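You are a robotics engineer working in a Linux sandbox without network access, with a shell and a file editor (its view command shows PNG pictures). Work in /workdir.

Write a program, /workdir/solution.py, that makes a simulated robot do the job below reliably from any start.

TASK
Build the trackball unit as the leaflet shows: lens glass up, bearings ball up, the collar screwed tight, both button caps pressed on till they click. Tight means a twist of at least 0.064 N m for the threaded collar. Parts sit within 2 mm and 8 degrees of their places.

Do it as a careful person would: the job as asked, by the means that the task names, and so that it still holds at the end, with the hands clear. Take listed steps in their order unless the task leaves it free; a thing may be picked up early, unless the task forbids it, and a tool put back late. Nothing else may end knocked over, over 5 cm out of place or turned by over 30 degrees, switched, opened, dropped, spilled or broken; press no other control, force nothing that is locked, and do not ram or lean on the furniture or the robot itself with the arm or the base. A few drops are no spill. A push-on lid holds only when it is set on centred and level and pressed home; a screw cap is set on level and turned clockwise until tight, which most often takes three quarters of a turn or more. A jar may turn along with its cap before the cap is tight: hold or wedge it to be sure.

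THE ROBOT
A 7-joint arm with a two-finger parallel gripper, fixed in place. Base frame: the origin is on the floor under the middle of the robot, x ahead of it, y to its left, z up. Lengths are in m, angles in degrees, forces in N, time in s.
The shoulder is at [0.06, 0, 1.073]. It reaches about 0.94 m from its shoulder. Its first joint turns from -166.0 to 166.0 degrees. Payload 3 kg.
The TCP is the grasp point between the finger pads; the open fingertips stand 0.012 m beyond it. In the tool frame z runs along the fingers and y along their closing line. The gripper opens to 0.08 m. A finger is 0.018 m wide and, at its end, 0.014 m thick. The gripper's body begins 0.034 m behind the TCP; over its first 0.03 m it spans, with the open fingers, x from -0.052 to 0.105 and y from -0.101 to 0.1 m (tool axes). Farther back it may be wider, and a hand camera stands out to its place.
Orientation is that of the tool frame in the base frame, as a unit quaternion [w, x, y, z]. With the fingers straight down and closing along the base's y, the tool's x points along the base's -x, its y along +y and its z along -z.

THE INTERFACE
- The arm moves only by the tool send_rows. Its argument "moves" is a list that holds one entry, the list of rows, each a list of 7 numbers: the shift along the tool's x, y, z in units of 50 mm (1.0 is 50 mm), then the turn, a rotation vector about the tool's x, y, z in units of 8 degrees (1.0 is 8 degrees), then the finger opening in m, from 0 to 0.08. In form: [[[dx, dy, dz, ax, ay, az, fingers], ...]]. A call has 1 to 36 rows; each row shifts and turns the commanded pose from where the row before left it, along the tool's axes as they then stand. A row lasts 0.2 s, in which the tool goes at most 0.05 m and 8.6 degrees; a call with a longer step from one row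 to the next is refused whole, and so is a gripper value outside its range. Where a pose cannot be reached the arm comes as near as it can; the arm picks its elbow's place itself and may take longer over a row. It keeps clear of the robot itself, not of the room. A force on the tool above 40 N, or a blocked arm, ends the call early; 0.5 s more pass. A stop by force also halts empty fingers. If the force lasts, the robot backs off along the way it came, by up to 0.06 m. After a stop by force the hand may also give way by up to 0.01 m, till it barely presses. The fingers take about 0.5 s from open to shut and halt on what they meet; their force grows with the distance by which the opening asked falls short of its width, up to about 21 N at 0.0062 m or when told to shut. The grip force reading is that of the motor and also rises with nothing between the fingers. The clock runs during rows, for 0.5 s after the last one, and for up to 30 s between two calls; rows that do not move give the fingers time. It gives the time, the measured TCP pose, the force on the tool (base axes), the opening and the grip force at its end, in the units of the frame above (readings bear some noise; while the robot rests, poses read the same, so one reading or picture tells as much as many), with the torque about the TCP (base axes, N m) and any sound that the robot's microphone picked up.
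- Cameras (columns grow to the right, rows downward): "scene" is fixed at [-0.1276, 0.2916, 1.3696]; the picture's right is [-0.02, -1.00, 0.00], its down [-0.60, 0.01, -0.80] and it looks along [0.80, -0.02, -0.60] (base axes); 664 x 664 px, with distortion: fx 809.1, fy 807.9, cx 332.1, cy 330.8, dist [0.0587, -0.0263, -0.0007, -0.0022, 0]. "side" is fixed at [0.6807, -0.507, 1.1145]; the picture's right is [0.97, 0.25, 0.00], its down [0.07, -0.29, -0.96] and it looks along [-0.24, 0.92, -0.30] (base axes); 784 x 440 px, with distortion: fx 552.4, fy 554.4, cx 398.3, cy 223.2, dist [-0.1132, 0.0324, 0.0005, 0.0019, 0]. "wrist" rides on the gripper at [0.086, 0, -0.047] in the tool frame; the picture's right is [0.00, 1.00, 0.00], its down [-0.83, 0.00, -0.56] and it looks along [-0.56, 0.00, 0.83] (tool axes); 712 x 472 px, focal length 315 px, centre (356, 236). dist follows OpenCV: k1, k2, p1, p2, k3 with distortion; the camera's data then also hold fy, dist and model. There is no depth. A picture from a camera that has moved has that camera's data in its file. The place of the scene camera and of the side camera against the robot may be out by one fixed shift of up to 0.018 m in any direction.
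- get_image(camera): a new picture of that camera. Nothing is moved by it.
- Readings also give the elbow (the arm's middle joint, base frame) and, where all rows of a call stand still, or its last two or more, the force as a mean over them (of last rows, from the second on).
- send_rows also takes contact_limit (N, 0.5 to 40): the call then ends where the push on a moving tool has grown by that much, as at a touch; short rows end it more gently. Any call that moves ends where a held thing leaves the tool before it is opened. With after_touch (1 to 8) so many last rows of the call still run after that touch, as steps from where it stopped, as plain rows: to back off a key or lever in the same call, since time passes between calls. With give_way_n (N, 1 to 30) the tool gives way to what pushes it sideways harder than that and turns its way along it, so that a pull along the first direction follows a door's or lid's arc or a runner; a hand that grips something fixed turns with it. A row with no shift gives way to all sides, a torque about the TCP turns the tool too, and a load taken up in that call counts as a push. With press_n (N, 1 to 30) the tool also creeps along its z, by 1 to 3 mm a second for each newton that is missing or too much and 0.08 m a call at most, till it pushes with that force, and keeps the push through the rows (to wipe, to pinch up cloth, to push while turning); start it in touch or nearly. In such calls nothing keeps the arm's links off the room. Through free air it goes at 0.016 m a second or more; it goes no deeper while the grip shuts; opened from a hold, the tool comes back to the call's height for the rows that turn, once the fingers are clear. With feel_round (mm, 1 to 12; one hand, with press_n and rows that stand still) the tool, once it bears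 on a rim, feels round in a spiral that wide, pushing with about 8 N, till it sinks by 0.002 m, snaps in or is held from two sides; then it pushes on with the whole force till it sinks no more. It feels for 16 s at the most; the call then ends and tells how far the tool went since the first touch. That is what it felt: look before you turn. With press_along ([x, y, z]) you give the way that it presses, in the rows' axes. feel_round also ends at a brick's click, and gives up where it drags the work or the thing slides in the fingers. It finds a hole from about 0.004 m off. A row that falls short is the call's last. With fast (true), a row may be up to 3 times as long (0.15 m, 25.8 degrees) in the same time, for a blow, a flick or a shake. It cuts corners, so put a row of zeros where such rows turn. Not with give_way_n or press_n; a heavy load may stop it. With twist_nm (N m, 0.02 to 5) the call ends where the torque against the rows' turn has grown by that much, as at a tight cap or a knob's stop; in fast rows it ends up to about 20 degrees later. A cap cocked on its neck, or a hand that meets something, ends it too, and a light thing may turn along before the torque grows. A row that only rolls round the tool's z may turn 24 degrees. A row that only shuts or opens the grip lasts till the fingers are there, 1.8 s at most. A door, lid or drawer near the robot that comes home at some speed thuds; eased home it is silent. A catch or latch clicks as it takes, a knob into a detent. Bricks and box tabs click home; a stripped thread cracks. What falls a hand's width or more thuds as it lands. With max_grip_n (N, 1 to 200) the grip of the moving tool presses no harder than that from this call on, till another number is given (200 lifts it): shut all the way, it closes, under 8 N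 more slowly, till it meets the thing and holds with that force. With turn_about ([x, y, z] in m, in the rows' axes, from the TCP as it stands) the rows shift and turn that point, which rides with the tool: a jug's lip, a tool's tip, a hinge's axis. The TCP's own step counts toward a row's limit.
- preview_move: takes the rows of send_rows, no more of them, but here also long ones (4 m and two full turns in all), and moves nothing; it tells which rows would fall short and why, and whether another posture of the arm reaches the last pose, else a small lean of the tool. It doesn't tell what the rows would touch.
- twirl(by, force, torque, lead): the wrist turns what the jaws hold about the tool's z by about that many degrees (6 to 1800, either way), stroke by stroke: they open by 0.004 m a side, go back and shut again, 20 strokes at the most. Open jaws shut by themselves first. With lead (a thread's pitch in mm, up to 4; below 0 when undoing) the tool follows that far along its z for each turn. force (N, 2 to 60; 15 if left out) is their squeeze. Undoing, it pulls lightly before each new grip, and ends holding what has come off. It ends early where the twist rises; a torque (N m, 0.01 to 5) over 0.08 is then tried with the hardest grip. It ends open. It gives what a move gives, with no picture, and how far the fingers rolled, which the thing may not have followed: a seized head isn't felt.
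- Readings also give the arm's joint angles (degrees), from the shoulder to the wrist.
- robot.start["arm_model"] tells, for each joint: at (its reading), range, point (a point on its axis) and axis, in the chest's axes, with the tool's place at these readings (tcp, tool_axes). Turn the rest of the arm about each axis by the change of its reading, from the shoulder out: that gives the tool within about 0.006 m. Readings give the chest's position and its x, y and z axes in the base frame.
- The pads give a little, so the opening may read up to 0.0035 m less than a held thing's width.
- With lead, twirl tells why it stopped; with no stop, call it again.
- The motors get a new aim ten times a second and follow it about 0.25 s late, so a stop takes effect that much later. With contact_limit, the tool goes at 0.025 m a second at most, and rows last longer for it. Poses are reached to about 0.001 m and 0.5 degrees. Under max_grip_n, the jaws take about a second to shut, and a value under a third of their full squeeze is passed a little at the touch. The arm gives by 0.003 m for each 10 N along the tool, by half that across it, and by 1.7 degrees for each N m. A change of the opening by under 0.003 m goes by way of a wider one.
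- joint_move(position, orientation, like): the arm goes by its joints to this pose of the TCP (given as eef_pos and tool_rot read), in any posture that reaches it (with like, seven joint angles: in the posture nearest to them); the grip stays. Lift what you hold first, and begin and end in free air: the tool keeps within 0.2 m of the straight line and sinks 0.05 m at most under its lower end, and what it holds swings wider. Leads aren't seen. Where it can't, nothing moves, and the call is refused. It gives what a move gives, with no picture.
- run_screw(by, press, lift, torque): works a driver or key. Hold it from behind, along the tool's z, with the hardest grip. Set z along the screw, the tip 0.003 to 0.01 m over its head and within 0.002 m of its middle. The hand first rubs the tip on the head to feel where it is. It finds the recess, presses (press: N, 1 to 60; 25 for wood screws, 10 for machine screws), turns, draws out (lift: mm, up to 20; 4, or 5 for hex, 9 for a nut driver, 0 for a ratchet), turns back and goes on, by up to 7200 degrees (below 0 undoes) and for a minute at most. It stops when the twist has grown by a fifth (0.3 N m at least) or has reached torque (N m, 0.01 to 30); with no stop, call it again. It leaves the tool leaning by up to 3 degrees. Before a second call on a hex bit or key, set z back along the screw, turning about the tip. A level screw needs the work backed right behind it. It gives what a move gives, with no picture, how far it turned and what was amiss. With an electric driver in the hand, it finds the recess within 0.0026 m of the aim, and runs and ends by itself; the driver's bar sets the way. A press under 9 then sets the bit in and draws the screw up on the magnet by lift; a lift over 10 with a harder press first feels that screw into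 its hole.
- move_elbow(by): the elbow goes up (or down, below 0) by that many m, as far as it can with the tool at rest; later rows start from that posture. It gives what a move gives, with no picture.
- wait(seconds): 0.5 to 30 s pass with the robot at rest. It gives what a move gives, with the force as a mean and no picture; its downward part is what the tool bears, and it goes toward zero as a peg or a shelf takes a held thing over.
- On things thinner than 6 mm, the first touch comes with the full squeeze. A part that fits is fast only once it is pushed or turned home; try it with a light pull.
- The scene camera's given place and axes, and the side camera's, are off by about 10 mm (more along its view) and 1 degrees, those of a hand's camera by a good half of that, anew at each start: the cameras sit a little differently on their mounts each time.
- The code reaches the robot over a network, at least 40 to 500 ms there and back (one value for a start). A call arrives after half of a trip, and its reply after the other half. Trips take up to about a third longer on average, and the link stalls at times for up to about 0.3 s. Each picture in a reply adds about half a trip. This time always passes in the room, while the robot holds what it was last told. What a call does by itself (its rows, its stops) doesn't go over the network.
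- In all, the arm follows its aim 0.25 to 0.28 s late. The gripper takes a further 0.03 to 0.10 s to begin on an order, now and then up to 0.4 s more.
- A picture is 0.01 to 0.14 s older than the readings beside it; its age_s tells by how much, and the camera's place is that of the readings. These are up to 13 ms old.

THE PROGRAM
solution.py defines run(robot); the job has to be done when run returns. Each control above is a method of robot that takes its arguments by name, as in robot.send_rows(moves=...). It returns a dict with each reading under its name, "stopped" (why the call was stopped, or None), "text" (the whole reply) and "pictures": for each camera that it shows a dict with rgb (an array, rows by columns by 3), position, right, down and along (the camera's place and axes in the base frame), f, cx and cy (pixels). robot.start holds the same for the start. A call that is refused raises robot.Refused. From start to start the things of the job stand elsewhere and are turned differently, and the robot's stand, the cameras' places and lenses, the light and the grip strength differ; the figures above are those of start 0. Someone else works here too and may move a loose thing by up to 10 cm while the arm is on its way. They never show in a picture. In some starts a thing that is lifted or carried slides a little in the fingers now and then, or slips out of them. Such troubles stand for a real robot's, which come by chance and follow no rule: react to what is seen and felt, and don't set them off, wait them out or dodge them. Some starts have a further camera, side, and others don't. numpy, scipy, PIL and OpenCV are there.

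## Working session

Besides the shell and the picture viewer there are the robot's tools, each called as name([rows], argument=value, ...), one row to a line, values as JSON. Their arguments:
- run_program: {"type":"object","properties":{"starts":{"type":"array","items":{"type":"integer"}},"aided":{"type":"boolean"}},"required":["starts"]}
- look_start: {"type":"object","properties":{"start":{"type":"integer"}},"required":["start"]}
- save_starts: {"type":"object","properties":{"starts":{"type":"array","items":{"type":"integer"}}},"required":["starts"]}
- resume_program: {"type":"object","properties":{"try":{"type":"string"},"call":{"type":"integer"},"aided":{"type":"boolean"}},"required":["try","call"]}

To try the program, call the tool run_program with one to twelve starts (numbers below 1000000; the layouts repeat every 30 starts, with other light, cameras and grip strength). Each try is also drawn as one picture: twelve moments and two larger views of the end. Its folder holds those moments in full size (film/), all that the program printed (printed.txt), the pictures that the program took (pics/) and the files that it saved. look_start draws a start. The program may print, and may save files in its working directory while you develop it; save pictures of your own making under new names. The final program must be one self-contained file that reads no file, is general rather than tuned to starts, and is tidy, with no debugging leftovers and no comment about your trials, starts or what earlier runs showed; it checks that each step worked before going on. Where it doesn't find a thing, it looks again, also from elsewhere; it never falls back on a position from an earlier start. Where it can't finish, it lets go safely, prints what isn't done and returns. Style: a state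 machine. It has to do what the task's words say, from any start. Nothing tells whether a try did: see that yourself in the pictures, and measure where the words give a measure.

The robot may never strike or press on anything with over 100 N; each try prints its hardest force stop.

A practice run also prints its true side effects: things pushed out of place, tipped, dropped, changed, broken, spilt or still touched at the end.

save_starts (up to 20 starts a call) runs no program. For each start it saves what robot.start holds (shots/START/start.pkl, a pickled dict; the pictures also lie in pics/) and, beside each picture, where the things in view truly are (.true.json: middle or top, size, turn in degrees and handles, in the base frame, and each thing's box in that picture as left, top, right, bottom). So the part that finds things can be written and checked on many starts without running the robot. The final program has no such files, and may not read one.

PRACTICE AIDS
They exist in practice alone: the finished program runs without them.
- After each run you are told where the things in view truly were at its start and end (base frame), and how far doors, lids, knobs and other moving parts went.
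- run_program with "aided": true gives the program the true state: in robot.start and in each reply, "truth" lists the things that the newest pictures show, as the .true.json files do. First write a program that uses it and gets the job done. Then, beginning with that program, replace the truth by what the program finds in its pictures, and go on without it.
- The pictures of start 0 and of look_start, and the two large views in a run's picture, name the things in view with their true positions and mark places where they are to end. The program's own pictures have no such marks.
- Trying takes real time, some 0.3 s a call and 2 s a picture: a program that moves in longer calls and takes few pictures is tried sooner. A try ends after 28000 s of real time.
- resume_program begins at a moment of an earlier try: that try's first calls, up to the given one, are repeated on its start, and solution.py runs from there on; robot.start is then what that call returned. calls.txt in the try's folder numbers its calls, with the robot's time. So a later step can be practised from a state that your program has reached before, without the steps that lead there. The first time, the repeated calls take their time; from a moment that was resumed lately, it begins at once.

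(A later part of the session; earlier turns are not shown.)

```bash
cd /workdir && cat src/40_world.py src/50_plan.py
```

```text
# ---------------------------------------------------------------- what is where, and what fits between

def shell(x, y, z, spacing):
    """Points on the faces of a box."""
    ticks = [np.linspace(*span, int(np.ceil(np.ptp(span) / spacing)) + 1) for span in (x, y, z)]
    points = box(*ticks)
    return points[((points == points.min(0)) | (points == points.max(0))).any(1)]


FINGER = np.vstack([shell((-9, 9), (0, 14), (-9, 12), 3.1),
                    *[shell((-10, 10), (2, 14 + 0.48 * (-z - 9)), (z, z), 5) for z in (-15, -21, -27, -33)]])
HAND_BODY = np.vstack([shell((-22, 22), (-102, 102), (-60, -34), 10), shell((-32, 32), (-102, 102), (-105, -62), 16),
                       shell((-52, -30), (-25, 25), (-90, -48), 10), shell((30, 85), (-12, 12), (-100, -66), 14),
                       shell((-21, 21), (-13, 13), (-26, 0), 9) @ CAMERA_AXES.T + CAMERA_PLACE,
                       shell((-48, 75), (-75, 75), (-170, -108), 25), shell((-55, 55), (-55, 55), (-290, -170), 30)])
BODY_MARGIN = 3.0


def prism_distance(local, half, corner):
    beyond = abs(local) - half
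    side = beyond[:, :2] + corner
    outward = flat(np.maximum(side, 0)) + np.minimum(side.max(1), 0) - corner
    return np.hypot(np.maximum(outward, 0), np.maximum(beyond[:, 2], 0)) + np.minimum(np.maximum(outward, beyond[:, 2]), 0)


def distance_to(thing, points):
    """Distances from a thing's surface, negative inside it."""
    local = thing.local(points)
    if thing.kind is LEAFLET:
        x, y, z = local.T
        front, back = (LEAFLET_LEAN * z - y - 2) * 0.866, y - 196 + 0.17 * z
        beyond = np.c_[abs(x) - 210, np.maximum.reduce([front, back, z - 266])]
        return flat(np.maximum(beyond, 0)) + np.minimum(beyond.max(1), 0)
    if thing.kind is TRAY:
        outward = prism_distance(local * [1, 1, 0], np.array([*TRAY.half, 1000]), 7)
        rim = np.c_[abs(outward + 1.6) - 1.6, local[:, 2] - TRAY.height]
        return np.minimum(flat(np.maximum(rim, 0)) + np.minimum(rim.max(1), 0),
                          np.maximum(outward, local[:, 2] - TRAY_FLOOR))
    return np.min([prism_distance(local - middle, half, corner) for middle, half, corner in thing.kind.prisms], axis=0)


@dataclass
class World:
    table: float = NOMINAL_TABLE
    leaflet: Thing = None
    tray: Thing = None
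    stand: Thing = None
    foot: Thing = None
    top_view: TopView = None
    loose: list = field(default_factory=list)
    fitted: list = field(default_factory=list)   # the parts that are on the foot, in its frame
    failed_grasps: list = field(default_factory=list)

    @property
    def mounted(self):
        return [part.carried(self.foot.p, self.foot.R) for part in self.fitted if self.foot]

    @property
    def things(self):
        fixed = [self.leaflet, self.tray, self.stand, self.foot]
        return [thing for thing in fixed if thing] + self.loose + self.mounted

    def without(self, thing):
        return replace(self, loose=[other for other in self.loose if other is not thing])

    def parts(self, kind):
        return [thing for thing in self.loose if thing.kind is kind]

    def on_foot(self, thing):
        return flat(thing.middle - self.foot.p) < 25 + thing.kind.half.max()

    def hiding(self, view, thing, load=None):
        """The bodies that may stand between the camera and a thing."""
        eye, level, bodies = view.camera()[0], max(thing.bottom, thing.sunk) + 2, []
        for other in self.things + ([load.carried(view.tcp, view.tool_axes)] if load else []):
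            itself = other.kind is thing.kind and (thing.kind.count == 1 or flat(other.middle - thing.middle) < 9)
            if itself or other.kind in (TRAY, STAND):
                continue
            for body in other.bodies:
                over = body[:, 2].min() > level and flat(body.mean(0) - thing.p) < thing.kind.half.max()
                before = body[:, 2].max() > level and flat(body.mean(0) - eye) < flat(thing.middle - eye) - 3
                if over or before:
                    bodies.append(body)
        return bodies

    def floor_under(self, kind, view, pixel):
        """The level on which a part stands that shows at this pixel."""
        def over(thing, level, inset):
            place = view.on_level(pixel, self.table + level + kind.height / 2)
            return thing and (abs(thing.local(place)[:2]) < thing.kind.half - inset).all()

        if kind is BOARD and over(self.stand or self.tray, BOARD_STAND, 3):
            return self.table + BOARD_STAND
        if over(self.foot, PLATE_TOP, 3):
            return self.table + PLATE_TOP
        return self.table + (TRAY_FLOOR if over(self.tray, TRAY_FLOOR, 5) else 0)

    @property
    def screens(self):
        """The bodies behind which loose parts may hide."""
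        return [body for thing in [self.leaflet, *self.mounted] for body in thing.bodies] + self.foot.bodies[1:]

    def missing(self, kind):
        return kind.count - sum(part.kind is kind for part in self.fitted + self.loose)

    def update(self, views, held=None):
        """Enters the loose parts that these pictures show and strikes those that are gone; returns the seen ones."""
        hidden, seen = self.screens + (held.bodies if held else []), []
        tray = fit(views, self.tray, reaches=(8, 5, 3, 2), hidden_by=hidden)
        if tray.score > max(0.6, fit(views, self.tray, reaches=(), hidden_by=hidden).score + 0.3):
            self.tray = tray
        for kind in PARTS:
            known = self.parts(kind)
            room = self.missing(kind) + len(known) - bool(held and held.kind is kind)
            found = find_parts(views, kind, self.floor_under, hidden, known) if room > 0 else []
            found = [new for new in found if self.top_view.on_table(new.p)]
            ranked = [(new.score + any(same_spot(old, new) for old in known), new) for new in found]
            for old in known:
                matches = [patch_match(view, old, view.open_pixels(hidden)) for view in views]
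                matches = [match for match in matches if match is not None]
                gone = len(matches) >= min(len(views), 2) > 0 and max(matches) < 0.15
                if not gone and not any(same_spot(old, new) for new in found):
                    ranked.append((0.5, old))
            kept = [thing for _, thing in sorted(ranked, key=lambda entry: -entry[0])[:room]]
            self.loose = [thing for thing in self.loose if thing.kind is not kind] + kept
            seen += [thing for thing in kept if thing in found]
            hidden = hidden + [body for thing in kept if thing in found or kind is COLLAR for body in thing.bodies]
        return seen

    def enter_tumbled(self, views, kind, instead_of=None):
        """Enters a part that leans or lies on something, if the pictures show that better; returns it or None."""
        others = self.without(instead_of)
        alike = [part for part in self.mounted if part.kind is kind]
        masked = [body for thing in [self.leaflet, *alike, *others.loose] for body in thing.bodies]
        hints = []
        if kind is LENS and views:   # on the foot its patch runs into the shadows
            spots = self.foot.at(box(np.arange(-64, 65, 2), np.arange(-38, 39, 2), (PLATE_TOP + 6,)))
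            masks = [view.open_pixels(self.screens) for view in views]
            hints = best_coloured(views, kind, masks, spots[others.distance(spots) > 4.5])
        part = find_tumbled(views, kind, masked, others.hiding, hints)
        if not part or not self.top_view.on_table(part.p) or instead_of and part.score < instead_of.score + 0.12:
            return None
        rim = part.at(kind.points)
        if replace(others, table=-np.inf).distance(rim).min() > 3 and abs(wrap(part.tilt, -45, 90)) < 25:
            part = replace(settled(part, self.table), score=part.score)   # there is nothing that it could lean on
        self.loose = others.loose + [part]
        return part

    def distance(self, points, limit=40.0):
        """Least distance of each point from the table or any thing, up to limit."""
        least = np.minimum(points[:, 2] - self.table, limit)
        for thing in self.things:
            size = np.linalg.norm([*thing.kind.half, thing.kind.height / 2]) + limit
            near = ((points - thing.middle) ** 2).sum(1) < size ** 2
            if near.any():
                least[near] = np.minimum(least[near], distance_to(thing, points[near]))
        return least

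    def clearance(self, pose, opening, load=None):
        """Free space round the hand and its load (a thing in its frame); negative if it cannot be there."""
        return self.space(pose, opening, load) if pose.spare_reach() >= 5 else -50

    def space(self, pose, opening, load):
        """The same, reach aside. Space under the fingers counts tenfold, as heights are known better than places."""
        finger = FINGER + [0, opening / 2, 0]
        close = [finger, finger * [1, -1, 1]] + ([load.at(load.kind.points[::2])] if load else [])
        close = np.vstack(close) @ pose.R.T + pose.p
        room = self.distance(close).min()
        if 0 < room < 10:
            room = min(10 * room, self.distance(close + 9 * room * UP).min())
        return min(room, self.distance(HAND_BODY @ pose.R.T + pose.p).min() - BODY_MARGIN)

    def route(self, start, goal, opening, load=None):
        """Way points that pass over everything, from above start to above goal; None if there are none."""
        def raised(pose, height):
            finger = FINGER + [0, opening / 2, 0]
            points = np.vstack([finger, HAND_BODY] + ([load.at(load.kind.points)] if load else []))
            return pose.shifted(UP * max(0, self.table + height - (points @ pose.R[2] + pose.p[2]).min()))

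        def free(way):
            poses = [pose for a, b in zip(way, way[1:]) for pose in a.steps_to(b, 15, 8)]
            least = min(8, *(self.space(end, opening, load) - 1 for end in (way[0], way[-1])))
            reach = min(2, start.spare_reach() - 2)
            return least > -1 and all(pose.spare_reach() > reach and self.space(pose, opening, load) >= least
                                      for pose in poses)

        def drawn_in(pose, back, upright):
            pose = pose.shifted(-polar(min(back, max(0, flat(pose.p - SHOULDER) - 480)), azimuth(pose.p)))
            return replace(pose, pitch=0) if upright else pose

        options = itertools.product((58, 85, 115, 160, 220), (0, 50, 110, 180), (False, True))
        for height, back, upright in sorted(options, key=sum):
            ends = [raised(pose, height) for pose in (start, goal)]
            way = [ends[0], *(drawn_in(pose, back, upright) for pose in ends), ends[1]]
            if free(way):
                return way
        return None

    def viewpoints(self, target, distance, best_pitch):
        """Poses, one for each yaw that allows it, from which the hand camera has a free view of target."""
        poses, pitches = [], sorted((0, 20, 35, 50, -10), key=lambda pitch: abs(pitch - best_pitch + 3))
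        in_the_way = replace(self, foot=None) if flat(target - self.foot.p) < 30 else self
        for turn in range(-105, 196, 15):
            for pitch, off_axis in itertools.product(pitches, (0, -15, -27)):
                pose = Pose(np.zeros(3), azimuth(target) + turn, pitch)
                ray = pose.R @ CAMERA_AXES @ [0, np.sin(np.radians(off_axis)), np.cos(np.radians(off_axis))]
                pose = pose.shifted(target - distance * ray - pose.R @ CAMERA_PLACE)
                sight = target - ray * np.arange(45, distance, 8)[:, None]
                if (ray[2] < -0.6 and pose.p[2] > self.table + 70 and in_the_way.distance(sight).min() > 6
                        and self.clearance(pose, 80) > 10):
                    poses.append(pose)
                    break
        return poses

    def free_spots(self, near):
        """Places on the bare table, well within reach, with the roomiest and nearest first."""
        top = self.top_view
        bare = ndimage.distance_transform_edt(top.bare_table) * top.CELL
        spots, bare = top.points[::6, ::6].reshape(-1, 3) * [1, 1, 0] + UP * self.table, bare[::6, ::6].ravel()
        usable = (bare > 36) & (abs(flat(spots - SHOULDER) - 600) < 130)
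        spots, bare = spots[usable], bare[usable]
        room = replace(self, table=-np.inf).distance(spots + UP * 8, limit=80)
        merit = np.minimum(room, bare + 15) - 0.05 * flat(spots - near)
        return [spots[k] for k in np.argsort(-merit) if room[k] > 40]


# ---------------------------------------------------------------- the leaflet's steps, and grasps for them

@dataclass(eq=False)
class Step:
    """One part and its place; heights are over the underside of the foot."""
    kind: Kind
    at: np.ndarray            # its place on the foot
    home: float               # height of its underside when it is in place
    entry: float              # height at which it meets what guides it
    release: float            # height at which it is let go
    tips: float               # height of the fingertips over its underside while it is held
    tool_yaws: tuple = tuple(range(0, 360, 15))   # in the foot's frame; the first is preferred if only two
    offset: float = 0.0       # the fingers keep this much farther from the foot's middle than the part

    def goal(self, foot, z=None):
        return Thing(self.kind, foot.at(self.at + UP * (self.home if z is None else z)), foot.R)


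CARRIER_TOP = BOSS_TOP + BOARD.height + CARRIER.height
MIDDLE = np.zeros(3)
PITCHES = (-22, -10, 0, 10, 20, 30, 45)   # at these the hand stays clear of the table
STEPS = (
    Step(BOARD, MIDDLE, BOSS_TOP, PIN_TOP, BOSS_TOP + 3.2, -2.5),
    Step(CARRIER, MIDDLE, CARRIER_TOP - 14, PIN_TOP, CARRIER_TOP - 14, 4),
    Step(LENS, MIDDLE, 28.4, CARRIER_TOP, 35, 6),
    *[Step(BEARING, at, 33.3, CARRIER_TOP, 35.6, 5.5, (bearing_of(at) + 180, bearing_of(at)), 2) for at in POCKETS],
    Step(BALL, MIDDLE, 44.2, 48, 44.2, 9),
    Step(COLLAR, MIDDLE, PLATE_TOP, CARRIER_TOP, 20.5, 22),
    *[Step(kind, at, 16.8, 23, 16.8, 5, (bearing_of(at) + 180, bearing_of(at))) for kind, at in zip(CAPS, SWITCHES)],
)


@dataclass
class Transfer:
    """Where the hand takes a thing, and where it lets it go."""
    thing: Thing
    grasp: Pose
    opening: float
    release: Pose


def width_across(thing, yaw):
    """The width between fingers that close on a thing at this yaw; the foot is held by its boss."""
    return np.ptp(thing.at(BOSS if thing.kind is FOOT else thing.kind.points) @ polar(1, yaw + 90))


def pinch(place, tips, yaw, pitch=0.0, aside=0.0):
    """The pose with the fingers round place and their lowest corner at the height tips."""
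    pose = Pose(np.zeros(3), yaw, pitch)
    corners = np.array([[-9, 0, 12], [9, 0, 12]]) @ pose.R.T
    lead = pose.R @ [np.clip(aside - pitch / 5, -9, 9), 0, 12]
    return pose.shifted([*(place - lead)[:2], tips - corners[:, 2].min()]).unwound()


def tip_height(world, thing, wanted):
    """The height of the fingertips round a thing; they reach below it only where it is on the stand."""
    on_stand = world.stand and thing.bottom > world.stand.top - 2 and flat(thing.p - world.stand.p) < 15
    return thing.bottom + (wanted if on_stand else max(wanted, 0.2))


def grasp_room(world, thing, pose):
    """Free space round a grasp as the fingers come in and shut, and the opening to come in with."""
    others, width = world.without(thing), width_across(thing, pose.yaw)
    if any(np.linalg.norm(pose.p - failed.p) < 4 and abs(wrap(pose.yaw - failed.yaw, -90, 180)) < 12
           and abs(pose.pitch - failed.pitch) < 5 for failed in world.failed_grasps):
        return 0, 0
    for gap in (12, 6):
        room = others.clearance(pose, width + gap)
        if room > 2:
            break
    return min(room, gap, others.clearance(pose, width + 1) + 0.5) if room > 0 else room, width + gap


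def mount_poses(world, step, margin=3):
    """The tool poses at which a step can be done, each with its merit."""
    goal, poses = step.goal(world.foot, step.release), []
    others = replace(world, foot=None, fitted=[])
    outward = world.foot.R @ step.at / max(np.linalg.norm(step.at), 1)
    for rank, yaw in enumerate(step.tool_yaws):
        pose = pinch(goal.p + step.offset * outward, goal.p[2] + step.tips, world.foot.yaw + yaw)
        room = min(others.clearance(pose, width_across(goal, pose.yaw) + 8), pose.spare_reach() - 5)
        if room > margin:
            liked = -20 * rank if len(step.tool_yaws) == 2 else -abs(pose.yaw - azimuth(pose.p)) / 30
            poses.append((min(room, 15) + liked, pose))
    return poses


def plan_mounting(world, step, thing):
    """The best way to take a thing straight to its place, or None."""
    if thing.tilt > 10:
        return None
    goal, places = step.goal(world.foot), mount_poses(world.without(thing), step)
    rooms, plans = {}, []
    for merit, place in places:
        if thing.kind in KEYED:
            yaws = [place.yaw + thing.yaw - goal.yaw + half for half in ((0, 180) if thing.kind in CAPS else (0,))]
        else:
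            yaws = range(0, 360, 10)
        for yaw in yaws:
            aside = rot_z(yaw - place.yaw) @ (place.p - goal.p)
            grasp = pinch(thing.p + aside, tip_height(world, thing, step.tips), yaw)
            key = tuple(np.round([*grasp.p, grasp.yaw], 1))
            if key not in rooms:
                rooms[key] = grasp_room(world, thing, grasp)
            room, opening = rooms[key]
            if room > 1:
                plans.append((merit + 3 * room - abs(grasp.yaw - place.yaw) / 40, Transfer(thing, grasp, opening, place)))
    return max(plans, key=lambda plan: plan[0])[1] if plans else None


def grip_flaw(thing, pose):
    """How far the fingers are from meeting a thing squarely, as a slope that friction has to bear."""
    local = (thing.at(thing.kind.skin) - pose.p) @ pose.R
    beyond_pads = np.maximum(abs(local[:, 0]) - 9, local[:, 2] - 12)
    held, near = local[beyond_pads < -0.7], local[beyond_pads < 1.3]
    if len(held) < 6:
        return np.inf
    across, spots = held[:, 1], held[:, ::2]
    skew = KDTree(spots[across > across.max() - 0.25]).query(spots[across < across.min() + 0.25])[0].min()
    return max(skew / max(np.ptp(across), 1), (np.ptp(near[:, 1]) - np.ptp(across)) / 4)


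def holds(world, thing):
    """Ways to hold a thing however it rests: (cost, what pinch takes, pitch to let go at).

    One that leans, lies or is upside down is best held so that the wrist can right it.
    """
    leans = 10 < thing.tilt < 170
    heading = bearing_of(thing.R[:, 2]) if leans else thing.yaw
    lowest = tip_height(world, thing, -3 if thing.kind is BOARD else 1.3)
    levels = sorted({max(thing.middle[2] - depth, lowest) for depth in (10, 6, 4, 2.5, 1, -1.5)})
    for turn, pitch, aside, tips in itertools.product(range(0, 360, 15), PITCHES, (0, -6, 6, -11, 11), levels):
        cost, end = abs(pitch) / 5 + abs(aside) + tips - levels[0], pitch
        if thing.tilt > 10 and (turn % 180 == 0 or not leans and thing.kind not in CAPS):
            righted = np.clip(pitch + (thing.tilt if turn == 180 else -thing.tilt), PITCHES[0], PITCHES[-1])
            left = thing.tilt - abs(righted - pitch)
            if left < 27 or (thing.tilt > 135 and left < 117):
                cost, end = cost + left / 4 - 60, righted
        if abs(aside - pitch / 5) < 11.5:
            place = thing.at(UP * 8.5) if thing.kind in SMALL and abs(thing.tilt - 90) < 45 else thing.middle
            yield cost, (place, tips, heading + turn, pitch, aside), end


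def moving_grasps(world, thing, count):
    """Grasps good enough to carry a thing to another spot: (pose, opening, pitch to let go at); best first."""
    grasps = []
    for cost, hold, end in sorted(holds(world, thing), key=lambda hold: hold[0]):
        grasp = pinch(*hold)
        flaw = grip_flaw(thing, grasp) if grasp.spare_reach() > 5 else np.inf
        room, opening = grasp_room(world, thing, grasp) if flaw < 0.4 else (0, 0)
        if room > 0.5:
            grasps.append((cost + 30 * flaw - 2 * min(room, 6) - min(grasp.spare_reach(), 25) / 5, grasp, opening, end))
        if len(grasps) == count:
            break
    return [grasp[1:] for grasp in sorted(grasps, key=lambda grasp: grasp[0])]


def plan_move(world, thing):
    """A way to put a thing, stood up if it lies, on a spot from which it can go on; or None."""
    others, grasps = world.without(thing), moving_grasps(world, thing, 30)
    step = next(step for step in STEPS[len(world.fitted):] if step.kind is thing.kind)
    for (grasp, opening, pitch), spot in itertools.product(grasps[:6], others.free_spots(thing.p)[:60:6]):
        load = thing.within(grasp.p, grasp.R)
        for turn in sorted(range(-180, 180, 30), key=abs):
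            release = Pose(np.zeros(3), grasp.yaw + turn + azimuth(spot) - azimuth(thing.p), pitch)
            turned = load.carried(release.p, release.R)
            lowest = min(turned.bottom, (FINGER @ release.R[2]).min() - 0.3)
            release = release.shifted([*(spot - turned.middle)[:2], spot[2] - lowest]).unwound()
            put = settled(load.carried(release.p, release.R), spot[2])
            after = replace(others, loose=others.loose + [put])
            if others.clearance(release, opening) > 0.5 and (
                    plan_mounting(after, step, put) if put.tilt < 10 else
                    any(first.pitch != last for first, _, last in moving_grasps(after, put, 1))):
                return Transfer(thing, grasp, opening, release)
    return None


def foot_suits(world, margin=4):
    """Whether the hand can do every step with the foot where it is; loose parts will be gone by then."""
    bare = replace(world, loose=[])
    return all(len(mount_poses(bare, step, margin)) >= (10 if len(step.tool_yaws) > 2 else 1) for step in STEPS[::-1])


def plan_foot_shift(world, lengths, margin):
    """The smallest slide of the foot after which it suits, or None."""
    foot, inward = world.foot, azimuth(world.foot.p) + 180
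    others, rim = replace(world, foot=None, fitted=[], table=-np.inf), slab(64, 38, 16, (0, 8))
    rim = np.vstack([rim + share * (np.roll(rim, 1, 0) - rim) for share in np.arange(0, 1, 0.05)])
    options = itertools.product(lengths, (0, -20, 20, -45, 45, -70, 70), (0, -13, 13, -26, 26))
    for length, side, turn in sorted(options, key=lambda option: option[0] + abs(option[2]) / 2 + abs(option[1]) / 20):
        shift = polar(length, inward + side)
        way = [foot.moved(shift * share, rot_z(turn * share)) for share in np.linspace(0.1, 1, 10)]
        after = replace(world, foot=way[-1])
        if min(others.distance(stage.at(rim)).min() for stage in way) < 4 or not foot_suits(after, margin):
            continue
        for pitch, yaw in itertools.product((0, -10, 10, 20), sorted(range(-90, 195, 15), key=abs)):
            grasp = pinch(foot.p, foot.p[2] + PLATE_TOP + 1.5, azimuth(foot.p) + yaw, pitch)
            release = grasp.turned(turn, foot.p).shifted(shift)
            if world.clearance(grasp, 54) > 1 and after.clearance(release, 54) > 1:
                return Transfer(foot, grasp, 54, release)
    return None
```

```bash
cd /workdir && cat src/60_hand.py
```

```text
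# ---------------------------------------------------------------- looking and carrying

SLIDING = freedoms([(0.5, 0, 0), (0, 0.05, 0), (0, 0, 1.5)], [(0, 0.7, 0), (0, 0, 0.7)])   # in the tool's axes
SWINGING = freedoms([(1, 0, 0), (0, 0.05, 0), (0, 0, 2)], [(0, 10, 0), (0, 0, 1)])
SQUEEZE = {BOARD: 14, BALL: 16, COLLAR: 14}


def fit_load(views, load):
    """The held part as these pictures show it, and whether it has slid or swung far."""
    views = [view.in_tool_frame() for view in views]
    steady = fit(views, load, SLIDING, (4, 2, 2))
    guesses = [load.moved(UP * z) for z in (0, 2, 4, 7, -2, -5)]
    guesses += [load.moved(turn=rot_y(angle)) for angle in (-35, -20, 20, 35) if load.kind is not BALL]
    slid = best_fit(views, guesses, ways=SLIDING if load.kind is BALL else SWINGING, reaches=(4, 3, 2, 2))
    apart = np.linalg.norm(slid.at(load.kind.points) - steady.at(load.kind.points), axis=1).max()
    return (slid, True) if slid.score > steady.score + 0.1 and apart > 1.5 else (steady, False)


class Hand:
    """The arm and its camera at work among the things of the world."""

    def __init__(self, robot):
        self.robot = robot
        self.arm = Arm(robot)
        self.world = World()
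        self.optics = Optics()
        self.load = None        # the held part, in the tool's frame
        self.load_width = 0.0

    @property
    def held(self):
        return self.load.carried(self.arm.p, self.arm.axes)

    @property
    def holding(self):
        return bool(self.load) and self.arm.width > max(3, self.load_width - 7)

    @property
    def upright_pitch(self):
        """The tool's pitch at which the held part is upright."""
        axis = self.load.R[:, 2]
        return np.degrees(np.arctan2(axis[0], -axis[2]))

    def picture(self):
        return View(self.robot.get_image(camera="wrist")["pictures"]["wrist"], self.arm.reply, self.optics)

    def refit(self, views, thing, ways=ON_LEVEL, reaches=(5, 3, 2, 2)):
        return fit(views, thing, ways, reaches, partial(self.world.hiding, thing=thing, load=self.load))

    def travel(self, goal, opening=None):
        """Goes over everything to a pose, setting the fingers on the way, and comes down warily."""
        arm = self.arm
        arm.aim_here()
        way = self.world.route(arm.aim, goal, max(arm.width, opening or 0), self.load)
        if way is None:
            raise Trouble("there is no free way")
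        if opening:
            arm.glide(way[0])
            arm.opening = min(opening, 80)
        pace = 16 if self.load else 40
        if way[-1].p[2] < goal.p[2] + 5:
            arm.glide(*way, goal, shift=pace, rest=2)
        else:
            arm.glide(*way, shift=pace, rest=1)
            arm.glide(goal, shift=5, rest=2, contact_limit=6)

    def straighten(self):
        """Gives a twisted arm its plain posture back, high over the table."""
        if self.arm.twisted:
            heading = azimuth(self.arm.p)
            home = Pose(around_robot(470, heading, self.world.table + 190), heading)
            with suppress(Trouble):
                self.travel(home)
            self.arm.untwist(home)

    def look_from(self, pose, opening=None):
        self.straighten()
        self.travel(pose, opening)
        return self.picture()

    def inspect(self, target, turns, distance, pitch=20):
        """Pictures of a spot from sides that are about these angles apart."""
        poses = self.world.viewpoints(target, distance, pitch) or self.world.viewpoints(target, distance + 90, pitch)
        if not poses:
            return []

        def nearest(yaw):
            return min(poses, key=lambda pose: abs(wrap(pose.yaw - yaw)))

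        first = min(poses, key=lambda pose: abs(pose.yaw - self.arm.aim.yaw) / 10 + sum(
            abs(wrap(nearest(pose.yaw + turn).yaw - pose.yaw - turn)) for turn in turns))
        chosen = {pose.yaw: pose for pose in (nearest(first.yaw + turn) for turn in turns)}
        order = sorted(chosen, reverse=bool(self.arm.aim.yaw > np.mean(list(chosen))))
        return [self.look_from(chosen[yaw]) for yaw in order]

    def take(self, transfer):
        """Grips a thing after a last look at it."""
        arm, thing, grasp = self.arm, transfer.thing, transfer.grasp
        tips = (FINGER @ grasp.R[2]).min()
        above = grasp.at_height(thing.top + 10 - tips)
        view = self.look_from(above, transfer.opening)
        visible = view.open_pixels(self.world.hiding(view, thing))
        in_sight = thing.kind is FOOT or patch_match(view, thing, visible) is not None
        seen = self.refit([view], thing, reaches=(7, 4, 2, 2)) if in_sight else thing
        self.world = self.world.without(thing)
        if seen.score < 0.3 or flat(seen.p - thing.p) > 4:
            raise Trouble(f"the {thing.kind.name} is not where it was")
        turn = wrap(seen.yaw - thing.yaw) if thing.kind in KEYED else 0
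        grasp = grasp.turned(turn, thing.middle).shifted(seen.middle - thing.middle)
        self.world.failed_grasps.append(grasp)   # until it is known to hold
        arm.glide(grasp.at_height(above.p[2] - 5))
        on_floor = grasp.p[2] + tips < thing.bottom + 0.5 < self.world.table + BOARD_STAND - 2
        if arm.lower(grasp.p[2] - on_floor, limit=4) and arm.p[2] > grasp.p[2] + 2:
            raise Trouble("the fingers met something")
        if on_floor:
            arm.grip(0, 5)
        arm.grip(0, SQUEEZE.get(thing.kind, 20))
        if not -3.5 - 3 * (thing.tilt > 10) < arm.width - width_across(seen, grasp.yaw) < 1.5 + (thing.tilt > 10):
            raise Trouble(f"the fingers did not get the {thing.kind.name}")
        self.world.failed_grasps.pop()
        across = arm.axes[:, 1]
        seen = seen.moved(across * ((arm.p - seen.middle) @ across))
        if thing.kind in CAPS and thing.tilt < 10:
            seen = seen.moved(turn=rot_z(wrap(bearing_of(across) - bearing_of(seen.R[:, 1]), -45, 90)))
        self.load, self.load_width = seen.within(arm.p, arm.axes), arm.width

    def check_load(self, view):
        """Measures how the held part sits, since it may have slid; returns whether it was made out."""
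        arm, here = self.arm, self.arm.aim
        if not self.holding:
            raise Trouble(f"the {self.load.kind.name} has left the fingers")
        seen, slid = fit_load([view], self.load)
        self.note(" load", seen.score, slid, seen.p - self.load.p, seen.tilt)
        if slid or seen.score < 0.4:
            # What lies behind the part may feign or hide its outline, so it is looked at against another background.
            arm.glide(here.shifted(45 * UP), shift=8, rest=2)
            views = [view, self.picture()]
            arm.glide(here, shift=8, rest=2)
            seen, slid = fit_load(views[0 if slid else 1:], self.load)
            self.note(" load again", seen.score, slid, seen.p - self.load.p, seen.tilt)
        if seen.score > 0.4:
            self.load = seen
        return seen.score > 0.4

    def pose_for(self, goal, yaw):
        """The tool pose, near this yaw, that brings the held part upright onto goal."""
        pose = Pose(np.zeros(3), yaw, np.clip(self.upright_pitch, -12, 12))
        if goal.kind in KEYED:
            period = 180 if goal.kind in CAPS else 360
            miss = goal.yaw - self.load.carried(pose.p, pose.R).yaw
            pose = pose.turned(wrap(miss, -period / 2, period), pose.p)
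        return pose.shifted(goal.p - pose.R @ self.load.p)

    def let_go(self):
        """Opens the fingers and lifts them clear; returns the part as it was left."""
        part, self.load = self.held, None
        self.arm.grip(self.arm.width + (6 if part.kind in SMALL else 10))
        self.arm.rise_to(part.top + 24)
        return part

    def set_down(self, release):
        """Puts the held part on the table, from a pose at which it touches that, after a look at the spot."""
        arm, table = self.arm, self.world.table
        view = self.look_from(release.shifted(58 * UP))
        self.check_load(view)
        self.world.update([view], self.held)
        if replace(self.world, table=-np.inf).clearance(release, arm.width + 10, self.load) < 0.5:
            raise Trouble("the spot is not free")
        arm.glide(release.shifted(24 * UP), shift=5, rest=2, contact_limit=4)
        lowest = min(self.held.bottom + 0.7, (FINGER @ arm.axes[2]).min() + arm.p[2] + 1)
        if arm.lower(arm.p[2] - lowest + table - 1.4, limit=3) and self.held.bottom > table + 15:
            raise Trouble("the spot is not free")
        self.world.loose.append(settled(self.let_go(), table))
```

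```bash
cd /workdir && cat src/70_task.py
```

```text
# ---------------------------------------------------------------- the state machine

SEATED = freedoms([(0.4, 0, 0), (0, 0.4, 0), (0, 0, 3)], 2 * np.eye(3))
NEARBY = box(np.arange(-2, 2.01, 0.1), np.arange(-1.5, 1.51, 0.1), (0,))   # in the tool's axes
PATIENCE = 16  # setbacks borne in one step


def likeliest(expected, misses):
    """The place near the expected pose at which a part is likeliest to go in, given where it did not."""
    places = expected.p + NEARBY @ expected.R.T
    odds = np.exp(-(NEARBY[:, 0] / 0.8) ** 2 - (NEARBY[:, 1] / 0.55) ** 2)
    for miss in misses:
        odds *= 1 - 0.8 * np.exp(-(flat(places - miss) / 0.45) ** 2)
    return places[odds.argmax()]


def is_home(part, goal, slack=1.0):
    """Whether a measured part is at its goal; slack widens the tolerances."""
    off = part.within(goal.p, goal.R)
    errors = (flat(off.p) / 1.6, off.p[2] / 1.4, -off.p[2] / 2.5, off.tilt / 6, abs(off.yaw) / 7)
    return part.score > 0.35 and max(errors) < slack


class Builder(Hand):
    """Each state is a method that returns the next state."""

    def __init__(self, robot):
        super().__init__(robot)
        self.heading = work_heading(robot.start["pictures"]["scene"])
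        self.overview = []
        self.target = None      # the loose part that is due
        self.place = None       # the tool pose planned for putting it in
        self.last_seen = None   # where that part was last
        self.pressed = False    # whether the cap that is due has been pressed from above
        self.setbacks = 0

    @property
    def step(self):
        return STEPS[len(self.world.fitted)]

    def run(self, state):
        while state and self.setbacks <= PATIENCE:
            try:
                state = state()
            except Exception as trouble:   # a refused call or a failed computation is a setback like any other
                print(f"{state.__name__}: {trouble}")
                self.setbacks += 1
                state = self.recover
        if state:
            self.give_up()

    # -------- getting to know the table

    def find_work(self):
        """Looks about with the hand camera if the fixed one does not show the parts."""
        self.straighten()
        self.arm.rise_to(NOMINAL_TABLE + 300)
        for turn in (0, 45, -45, 90, -90):
            if self.heading is None:
                self.arm.glide(Pose(around_robot(480, turn, 1050), turn, -6), rest=2)
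                self.heading = work_heading(self.robot.get_image(camera="wrist")["pictures"]["wrist"])
        if self.heading is None:
            raise Trouble("the parts are not in sight")
        return self.survey

    def survey(self):
        """Looks over the table from all sides and enters what stands there."""
        heading, world, self.heading = self.heading, self.world, None
        poses = [*[Pose(around_robot(510, heading + turn, 1000), heading + turn, -6) for turn in (-25, 0, 25)],
                 Pose(around_robot(560, heading + 20, 910), heading + 110, 30),
                 *[Pose(around_robot(610, heading + turn, 905), heading + turn + 180, 48) for turn in (20, 0, -20)],
                 Pose(around_robot(560, heading - 20, 910), heading - 110, 30)]
        views = self.overview = []
        for pose in poses:
            self.arm.move(pose, rest=2)
            views.append(self.picture())
        self.optics.table_colour = commonest_colour(views[3:])
        leaflet = find_leaflet(views, calibrate_on_features(views, self.optics.mount), world.table)
        if not leaflet:
            raise Trouble("the leaflet is not in sight")
        hidden = leaflet.bodies
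        top = TopView(views, around_robot(680, azimuth(leaflet.p), 0), world.table + 12, hidden)
        feet = [foot.moved(turn=rot_z(half)) for foot in top.rectangles(FOOT, world.table) for half in (0, 180)]
        foot = best_fit(views, feet, hidden_by=hidden, reaches=(6, 4, 3, 2))
        tray = best_fit(views, top.rectangles(TRAY, world.table), hidden_by=hidden + foot.bodies, reaches=(6, 4, 3, 2))
        self.note("found", leaflet.score, foot.score, tray.score)
        if foot.score < 0.25:
            raise Trouble("the foot is not in sight")
        world.leaflet, world.top_view, world.foot, world.tray, self.heading = leaflet, top, foot, tray, heading
        world.update(views)
        for board in world.parts(BOARD):
            if board.bottom > world.table + BOARD_STAND - 2:
                world.stand = Thing(STAND, board.p - UP * STAND.height)
        return self.calibrate

    def calibrate(self):
        """Measures the foot from close by, and with it the table's height and the camera's seat."""
        world = self.world
        views = self.inspect(world.foot.middle, (0, 90, 180, 270), 160)
        foot = self.refit(views, world.foot, UPRIGHT, (8, 5, 3, 2))
        if foot.score < 0.3:
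            world.foot = None
            raise Trouble("the foot is not where it was")
        world.foot = foot
        foot, *loose = calibrate_on_edges(views + self.overview, [foot, *world.loose], world.hiding)
        feet = [self.refit(views, foot.moved(turn=rot_z(half)), reaches=(2, 2)) for half in (0, 180)]
        self.note("feet", foot.score, feet[0].score, feet[1].score)
        foot = max(feet, key=lambda foot: foot.score)
        rise = foot.p[2] - world.table
        world.foot, world.table = foot, foot.p[2]
        world.loose = [new.moved(UP * (old.p[2] + rise - new.p[2])) for old, new in zip(world.loose, loose)]
        return self.place_foot

    def place_foot(self):
        """Slides the bare foot a little if the hand cannot do every step where it stands."""
        if self.world.fitted or foot_suits(self.world):
            return self.find_part
        short, long = (15, 30, 45), (60, 80)
        shifts = (plan_foot_shift(self.world, *option) for option in ((short, 9), (short, 5), (long, 9), (long, 5)))
        transfer = next(filter(None, shifts), None)
        if not transfer:
            return self.find_part
        self.take(transfer)
        turned = self.arm.aim.turned(transfer.release.yaw - transfer.grasp.yaw, transfer.grasp.p)
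        self.arm.glide(turned.shifted(transfer.release.p - transfer.grasp.p), shift=4, turn=2.5)
        self.world.foot = settled(self.let_go(), self.world.table)
        self.setbacks += 1
        return self.examine_foot

    # -------- one step of the leaflet

    def find_part(self):
        """Measures the part that is due from close by."""
        world, kind = self.world, self.step.kind
        if not world.parts(kind):
            return self.search
        thing = min(world.parts(kind), key=lambda thing: flat(thing.p - world.foot.p) + 500 * (
            thing.tilt > 10 and not world.on_foot(thing)))
        self.last_seen = thing.middle
        turns = (0, 90, 180) if thing.tilt > 10 else (0, 90)
        views = self.inspect(thing.middle, turns, 130 + 2 * kind.half.max(), pitch=0 if kind is LENS else 20)
        seen = [new for new in world.update(views) if new.kind is kind and flat(new.middle - thing.middle) < 25]
        self.target = seen[0] if seen else None
        self.note("target", [(new.score, new.tilt) for new in seen])
        if not seen:
            world.loose = world.without(thing).loose
        if not seen or self.setbacks and seen[0].score < 0.8:
            self.target = world.enter_tumbled(views, kind, instead_of=self.target) or self.target
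        if self.target and (self.target.tilt <= 10 or thing.tilt > 10):
            return self.pick
        self.setbacks += 1
        return self.find_part

    def pick(self):
        """Takes the part; if it cannot go straight to its place, puts it or a part in its way on a better spot."""
        world, thing = self.world, self.target
        transfer = plan_mounting(world, self.step, thing)
        if transfer:
            self.place = transfer.release
            self.take(transfer)
            return self.insert
        beside = [part for part in world.without(thing).loose
                  if flat(part.middle - thing.middle) < thing.kind.half.max() + part.kind.half.max() + 22]
        movable = [*beside, thing] if len(world.failed_grasps) > 1 else [thing, *beside]
        transfer = next(filter(None, (plan_move(world, part) for part in movable)), None)
        if not transfer:
            world.failed_grasps.clear()
            raise Trouble(f"the {thing.kind.name} cannot be gripped where it is")
        self.take(transfer)
        self.set_down(transfer.release)
        self.setbacks += 1
        return self.examine_foot if world.on_foot(transfer.thing) else self.find_part

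    def insert(self):
        """Brings the held part over its place, measures both, and lowers it."""
        arm, step, world = self.arm, self.step, self.world
        hover = 38 if step.kind in CAPS else 6
        self.last_seen = step.goal(world.foot).middle
        self.travel(self.pose_for(step.goal(world.foot, step.entry + hover), self.place.yaw))
        for _ in range(4):
            view = self.picture()
            if not self.check_load(view) or abs(self.upright_pitch) > 14:
                raise Trouble(f"the {step.kind.name} is askew in the fingers")
            guide = self.refit([view], world.mounted[1] if step.kind in (*SMALL, BALL) else world.foot, SLIGHTLY)
            if guide.score < 0.3:
                raise Trouble("the foot is not where it was")
            goal = step.goal(replace(guide, p=np.array([*guide.p[:2], world.table])), step.entry)
            if self.press_on(goal) if step.kind in CAPS else self.peck(goal):
                return self.tighten if step.kind is COLLAR else self.release
            arm.rise_to(arm.p[2] + self.sunk_by() + hover)
        raise Trouble(f"the {step.kind.name} does not go in")

    def sunk_by(self):
        """How far the held part is below the height at which it meets its guide."""
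        return self.world.table + self.step.entry - self.held.p[2]

    def peck(self, goal):
        """Dips the held part lightly at its place, again and again, until it goes in; returns whether it did."""
        arm, misses = self.arm, []
        for _ in range(6):
            entry = self.pose_for(goal, self.place.yaw)
            arm.settle(replace(entry, p=likeliest(entry, misses) + 0.3 * UP), within=0.5)
            went_in = self.ease_down(entry)
            self.note("peck", went_in, (arm.p - entry.p) @ entry.R, arm.force @ entry.R)
            if went_in:
                return True
            if goal.kind in SMALL:
                # The picture gave the part's line of sight; the touch tells where on that line it is.
                sight = self.load.p - CAMERA_PLACE
                self.load = self.load.moved(-self.sunk_by() * sight / sight[2])
            misses.append(arm.p)
            arm.glide(arm.aim.at_height(arm.p[2] + max(self.sunk_by(), 0) + 3))
        return False

    def ease_down(self, entry):
        """Lowers the held part in steps too short to push it hard; returns whether it got in."""
        arm, small, depth = self.arm, self.step.kind in SMALL, self.step.entry - self.step.release
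        while self.sunk_by() < min(depth - 0.5, 5):
            self.note("   down", (arm.p - entry.p) @ entry.R, arm.force @ entry.R)
            delicate = small and self.sunk_by() < 3
            if arm.force[2] > (LIGHT_TOUCH if delicate else 4):
                return not delicate and self.sunk_by() > depth - 1.5
            arm.glide(arm.aim.shifted(-UP * min(1.3 if small else 1.7, depth - self.sunk_by() + 0.3)), rest=3)
        if depth > 5:
            arm.lower(arm.p[2] + self.sunk_by() - depth - (self.step.kind is not BOARD), limit=4)
        return self.sunk_by() > depth - (2.6 if self.step.kind is COLLAR else 1.5)

    def press_on(self, goal):
        """Sets the held cap on its switch and presses; returns whether it went onto the switch."""
        arm, entry = self.arm, self.pose_for(goal, self.place.yaw)
        arm.clicked = self.pressed = False
        arm.settle(entry.shifted(UP), within=0.35)
        arm.lower(entry.p[2] - self.step.entry + self.step.home - 1, limit=4)
        self.note("lowered", self.sunk_by(), (arm.p - entry.p) @ entry.R)
        if not arm.clicked:
            arm.send([[0] * 7] * 2, press_n=15, feel_round=3)
            arm.aim_here()
        self.note("press", arm.clicked, self.sunk_by(), (arm.p - entry.p) @ entry.R, arm.reply["stopped"])
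        return arm.clicked or self.sunk_by() > 3.5

    def press_home(self):
        """Presses with shut fingers on the cap that sits on its switch but has not clicked."""
        arm, cap = self.arm, self.step.goal(self.world.foot)
        self.travel(pinch(cap.p, cap.top + 12, self.place.yaw))
        arm.grip(0, 20)
        arm.lower(arm.p[2] - 14, limit=4)
        arm.send([[0] * 7] * 10, press_n=20)
        arm.aim_here()
        self.note("pressed", arm.clicked, arm.p[2] - 12 - cap.top, arm.force)
        arm.rise_to(cap.top + 40)
        arm.grip(60)
        self.pressed = True
        return self.examine_foot

    def tighten(self):
        """Screws the collar down stroke by stroke."""
        arm, world = self.arm, self.world
        grasp = Pose(world.foot.at(UP * 51), 0)
        yaws = azimuth(grasp.p) + np.arange(-100, 195, 6.0)
        others = replace(world, foot=None, fitted=[])
        spans = ndimage.label([others.clearance(replace(grasp, yaw=yaw), 64) > 5 for yaw in yaws])[0]
        if not spans.any():
            raise Trouble("there is no room to turn the collar")
        yaws = yaws[spans == np.bincount(spans)[1:].argmax() + 1]
        if not self.load:
            self.travel(replace(grasp, yaw=yaws[-1]), 64)
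        self.load = None
        for _ in range(int(1800 / max(np.ptp(yaws), 60)) + 1):
            arm.grip(64)
            arm.roll(arm.aim.yaw - yaws[-1], pace=22)
            arm.settle(replace(grasp, yaw=yaws[-1]), within=0.5)
            arm.grip(0, SQUEEZE[COLLAR])
            stopped = arm.roll(np.ptp(yaws), pace=12, press_n=3, twist_nm=0.07)
            self.note("stroke", np.ptp(yaws), arm.aim.yaw - yaws[0], arm.p[2] - grasp.p[2], arm.width, stopped)
            if stopped and self.twists_tight(arm.aim.yaw - yaws[0]):
                self.load = self.step.goal(world.foot).within(arm.p, arm.axes)
                return self.release
        raise Trouble("the collar does not get tight")

    def twists_tight(self, room):
        """Turns on in small steps, as far as there is room; returns whether the collar got tight."""
        twists = []
        while sum(twists[-2:]) < 2 * 0.14 and len(twists) < min(room, 45) / 1.5:
            self.arm.send([[0, 0, 0, 0, 0, 1.5 / 8, 0]])
            twists.append(self.arm.twist)
        self.arm.aim_here()
        self.note("twists", twists)
        return sum(twists[-2:]) >= 2 * 0.14 or len(twists) > 20 and np.mean(twists[-10:]) > 0.095

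    def measure(self, views, step):
        """A step's part as the pictures show it at, or a little over, its place."""
        guesses = [step.goal(self.world.foot, step.home + high) for high in (0, 2.5, 5.5, 9)]
        if step.kind in SMALL:
            guesses = [replace(guess, sunk=guess.top - (1.5 if step.kind is LENS else 7)) for guess in guesses]
        seen = max((self.refit(views, guess, SEATED, (4, 3, 2, 2)) for guess in guesses), key=lambda part: part.score)
        if step.kind is LENS and not any(glass_shows(view, seen) for view in views):
            seen.score = 0.0   # the empty bore has the same outline
        self.note("seen", seen.within(guesses[0].p, guesses[0].R).p, seen.tilt, wrap(seen.yaw - guesses[0].yaw), seen.score)
        return replace(seen, sunk=-np.inf)

    def release(self):
        """Lets the part go and looks whether it sits in its place."""
        world, step = self.world, self.step
        self.let_go()
        view = self.picture()
        turns = (0, -7, -15, -25) if step.kind is COLLAR else (0,)
        foot = best_fit([view], [world.foot.moved(turn=rot_z(turn)) for turn in turns], ways=SLIGHTLY,
                        hidden_by=world.hiding(view, world.foot) + step.goal(world.foot).bodies)
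        self.note("foot", foot.p - world.foot.p, wrap(foot.yaw - world.foot.yaw), foot.score)
        if foot.score > 0.4:
            world.foot = foot
        if is_home(self.measure([view], step), step.goal(world.foot)) and (self.arm.clicked or step.kind not in CAPS):
            return self.next_step
        self.setbacks += 1
        return self.examine_foot

    def next_step(self):
        self.world.fitted.append(self.step.goal(Thing(FOOT, np.zeros(3))))
        self.world.failed_grasps.clear()
        self.setbacks, self.arm.clicked, self.pressed = 0, False, False
        return self.find_part if len(self.world.fitted) < len(STEPS) else self.finish

    def finish(self):
        with suppress(Trouble, self.robot.Refused):
            self.arm.rise_to(self.world.table + 160)
        print("The trackball unit is built.")

    # -------- when something has gone wrong

    def recover(self):
        """Frees the hand, then sees how things stand."""
        arm = self.arm
        arm.aim_here()
        if self.load and self.load.kind is not FOOT:
            arm.grip(0)
            if self.holding:
                return self.put_aside
            self.last_seen = np.array([*arm.p[:2], self.world.table + 10])
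        self.load = None
        arm.grip(arm.opening or arm.width + 8)
        return self.examine_foot if self.world.foot and self.heading is not None else self.find_work

    def put_aside(self):
        """Sets the held part down on a free spot."""
        arm, world = self.arm, self.world
        pitch = np.clip(self.upright_pitch if -47 < self.upright_pitch < 70 else arm.aim.pitch, PITCHES[0], PITCHES[-1])
        for spot, turn in itertools.product(world.free_spots(arm.p)[:60:6], (0, 45, -45, 90, -90)):
            pose = Pose(np.zeros(3), azimuth(spot) + turn, pitch)
            part = self.load.carried(pose.p, pose.R)
            pose = pose.shifted([*(spot - part.middle)[:2], spot[2] - min(part.bottom, (FINGER @ pose.R[2]).min())])
            if world.clearance(pose.shifted(UP), arm.width + 10) > 3:
                self.set_down(pose)
                return self.examine_foot
        raise Trouble("there is no free spot")

    def examine_foot(self):
        """Measures the foot anew, and looks whether the part that is due is on it."""
        world, step = self.world, self.step
        views = self.inspect(world.foot.middle, (0, 90, 180), 170, pitch=0)
        foot = self.refit(views, world.foot, reaches=(8, 5, 3, 2))
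        if foot.score < 0.55:
            guesses = [world.foot.moved([x, y, 0], rot_z(turn)) for x, y, turn in box((-7, 0, 7), (-7, 0, 7), (-8, 0, 8))]
            foot = max((self.refit(views, guess, reaches=(8, 6, 4, 2)) for guess in guesses), key=lambda foot: foot.score)
        self.note("foot", foot.p - world.foot.p, wrap(foot.yaw - world.foot.yaw), foot.score)
        if foot.score < 0.42:
            world.foot = None
            raise Trouble("the foot is not where it was")
        world.foot = foot
        world.update(views)
        part = self.measure(views, step) if world.missing(step.kind) else None
        if not part or part.score < 0.45:
            if part and not world.enter_tumbled(views, step.kind):
                return self.search
            return self.place_foot if self.last_part_stays(views) else self.examine_foot
        if step.kind is COLLAR:
            return self.tighten
        if step.kind not in CAPS:
            if is_home(part, step.goal(foot)):
                return self.next_step
        elif is_home(part, step.goal(foot), slack=2.5):
            if self.arm.clicked:
                return self.next_step
            if not self.pressed:
                return self.press_home
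        self.target = part
        world.loose.append(part)
        return self.pick

    def last_part_stays(self, views):
        """Whether the part fitted last is still there; if it has been knocked or lifted off, it is due again."""
        world = self.world
        if not world.fitted or any(map(world.on_foot, world.loose)):
            return True
        last = STEPS[len(world.fitted) - 1]
        if last.kind in (COLLAR, *CAPS) or self.measure(views, last).score > 0.25:
            return True
        world.fitted.pop()
        self.last_seen = None
        return False

    def search(self):
        """Looks for the part that is due: where it was last, then all over the table."""
        world, kind = self.world, self.step.kind
        centre = world.foot.p if self.last_seen is None else self.last_seen
        spots = [around_robot(radius, self.heading + turn, world.table)
                 for turn in (0, 22, -22, 44, -44) for radius in (480, 640, 800)]
        for spot in [centre, *sorted(filter(world.top_view.on_table, spots), key=lambda spot: flat(spot - centre))]:
            views = self.inspect(spot, (0, 120), 260)
            world.update(views)
            if not world.missing(kind) or world.enter_tumbled(views, kind):
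                break
        if not world.parts(kind):
            self.setbacks += PATIENCE // 3
            raise Trouble(f"the {kind.name} is not to be found")
        return self.examine_foot

    def give_up(self):
        """Puts down what the hand holds, lifts it clear, and tells what is not done."""
        with suppress(Trouble, self.robot.Refused):
            if self.holding and self.load.kind is not FOOT:
                self.arm.aim_here()
                self.put_aside()
        with suppress(Trouble, self.robot.Refused):
            self.arm.aim_here()
            self.arm.grip(self.arm.width + 8)
            self.arm.rise_to(self.world.table + 160)
        print("Not fitted:", ", ".join(step.kind.name for step in STEPS[len(self.world.fitted):]))


def run(robot):
    builder = Builder(robot)
    builder.run(builder.find_work)
```

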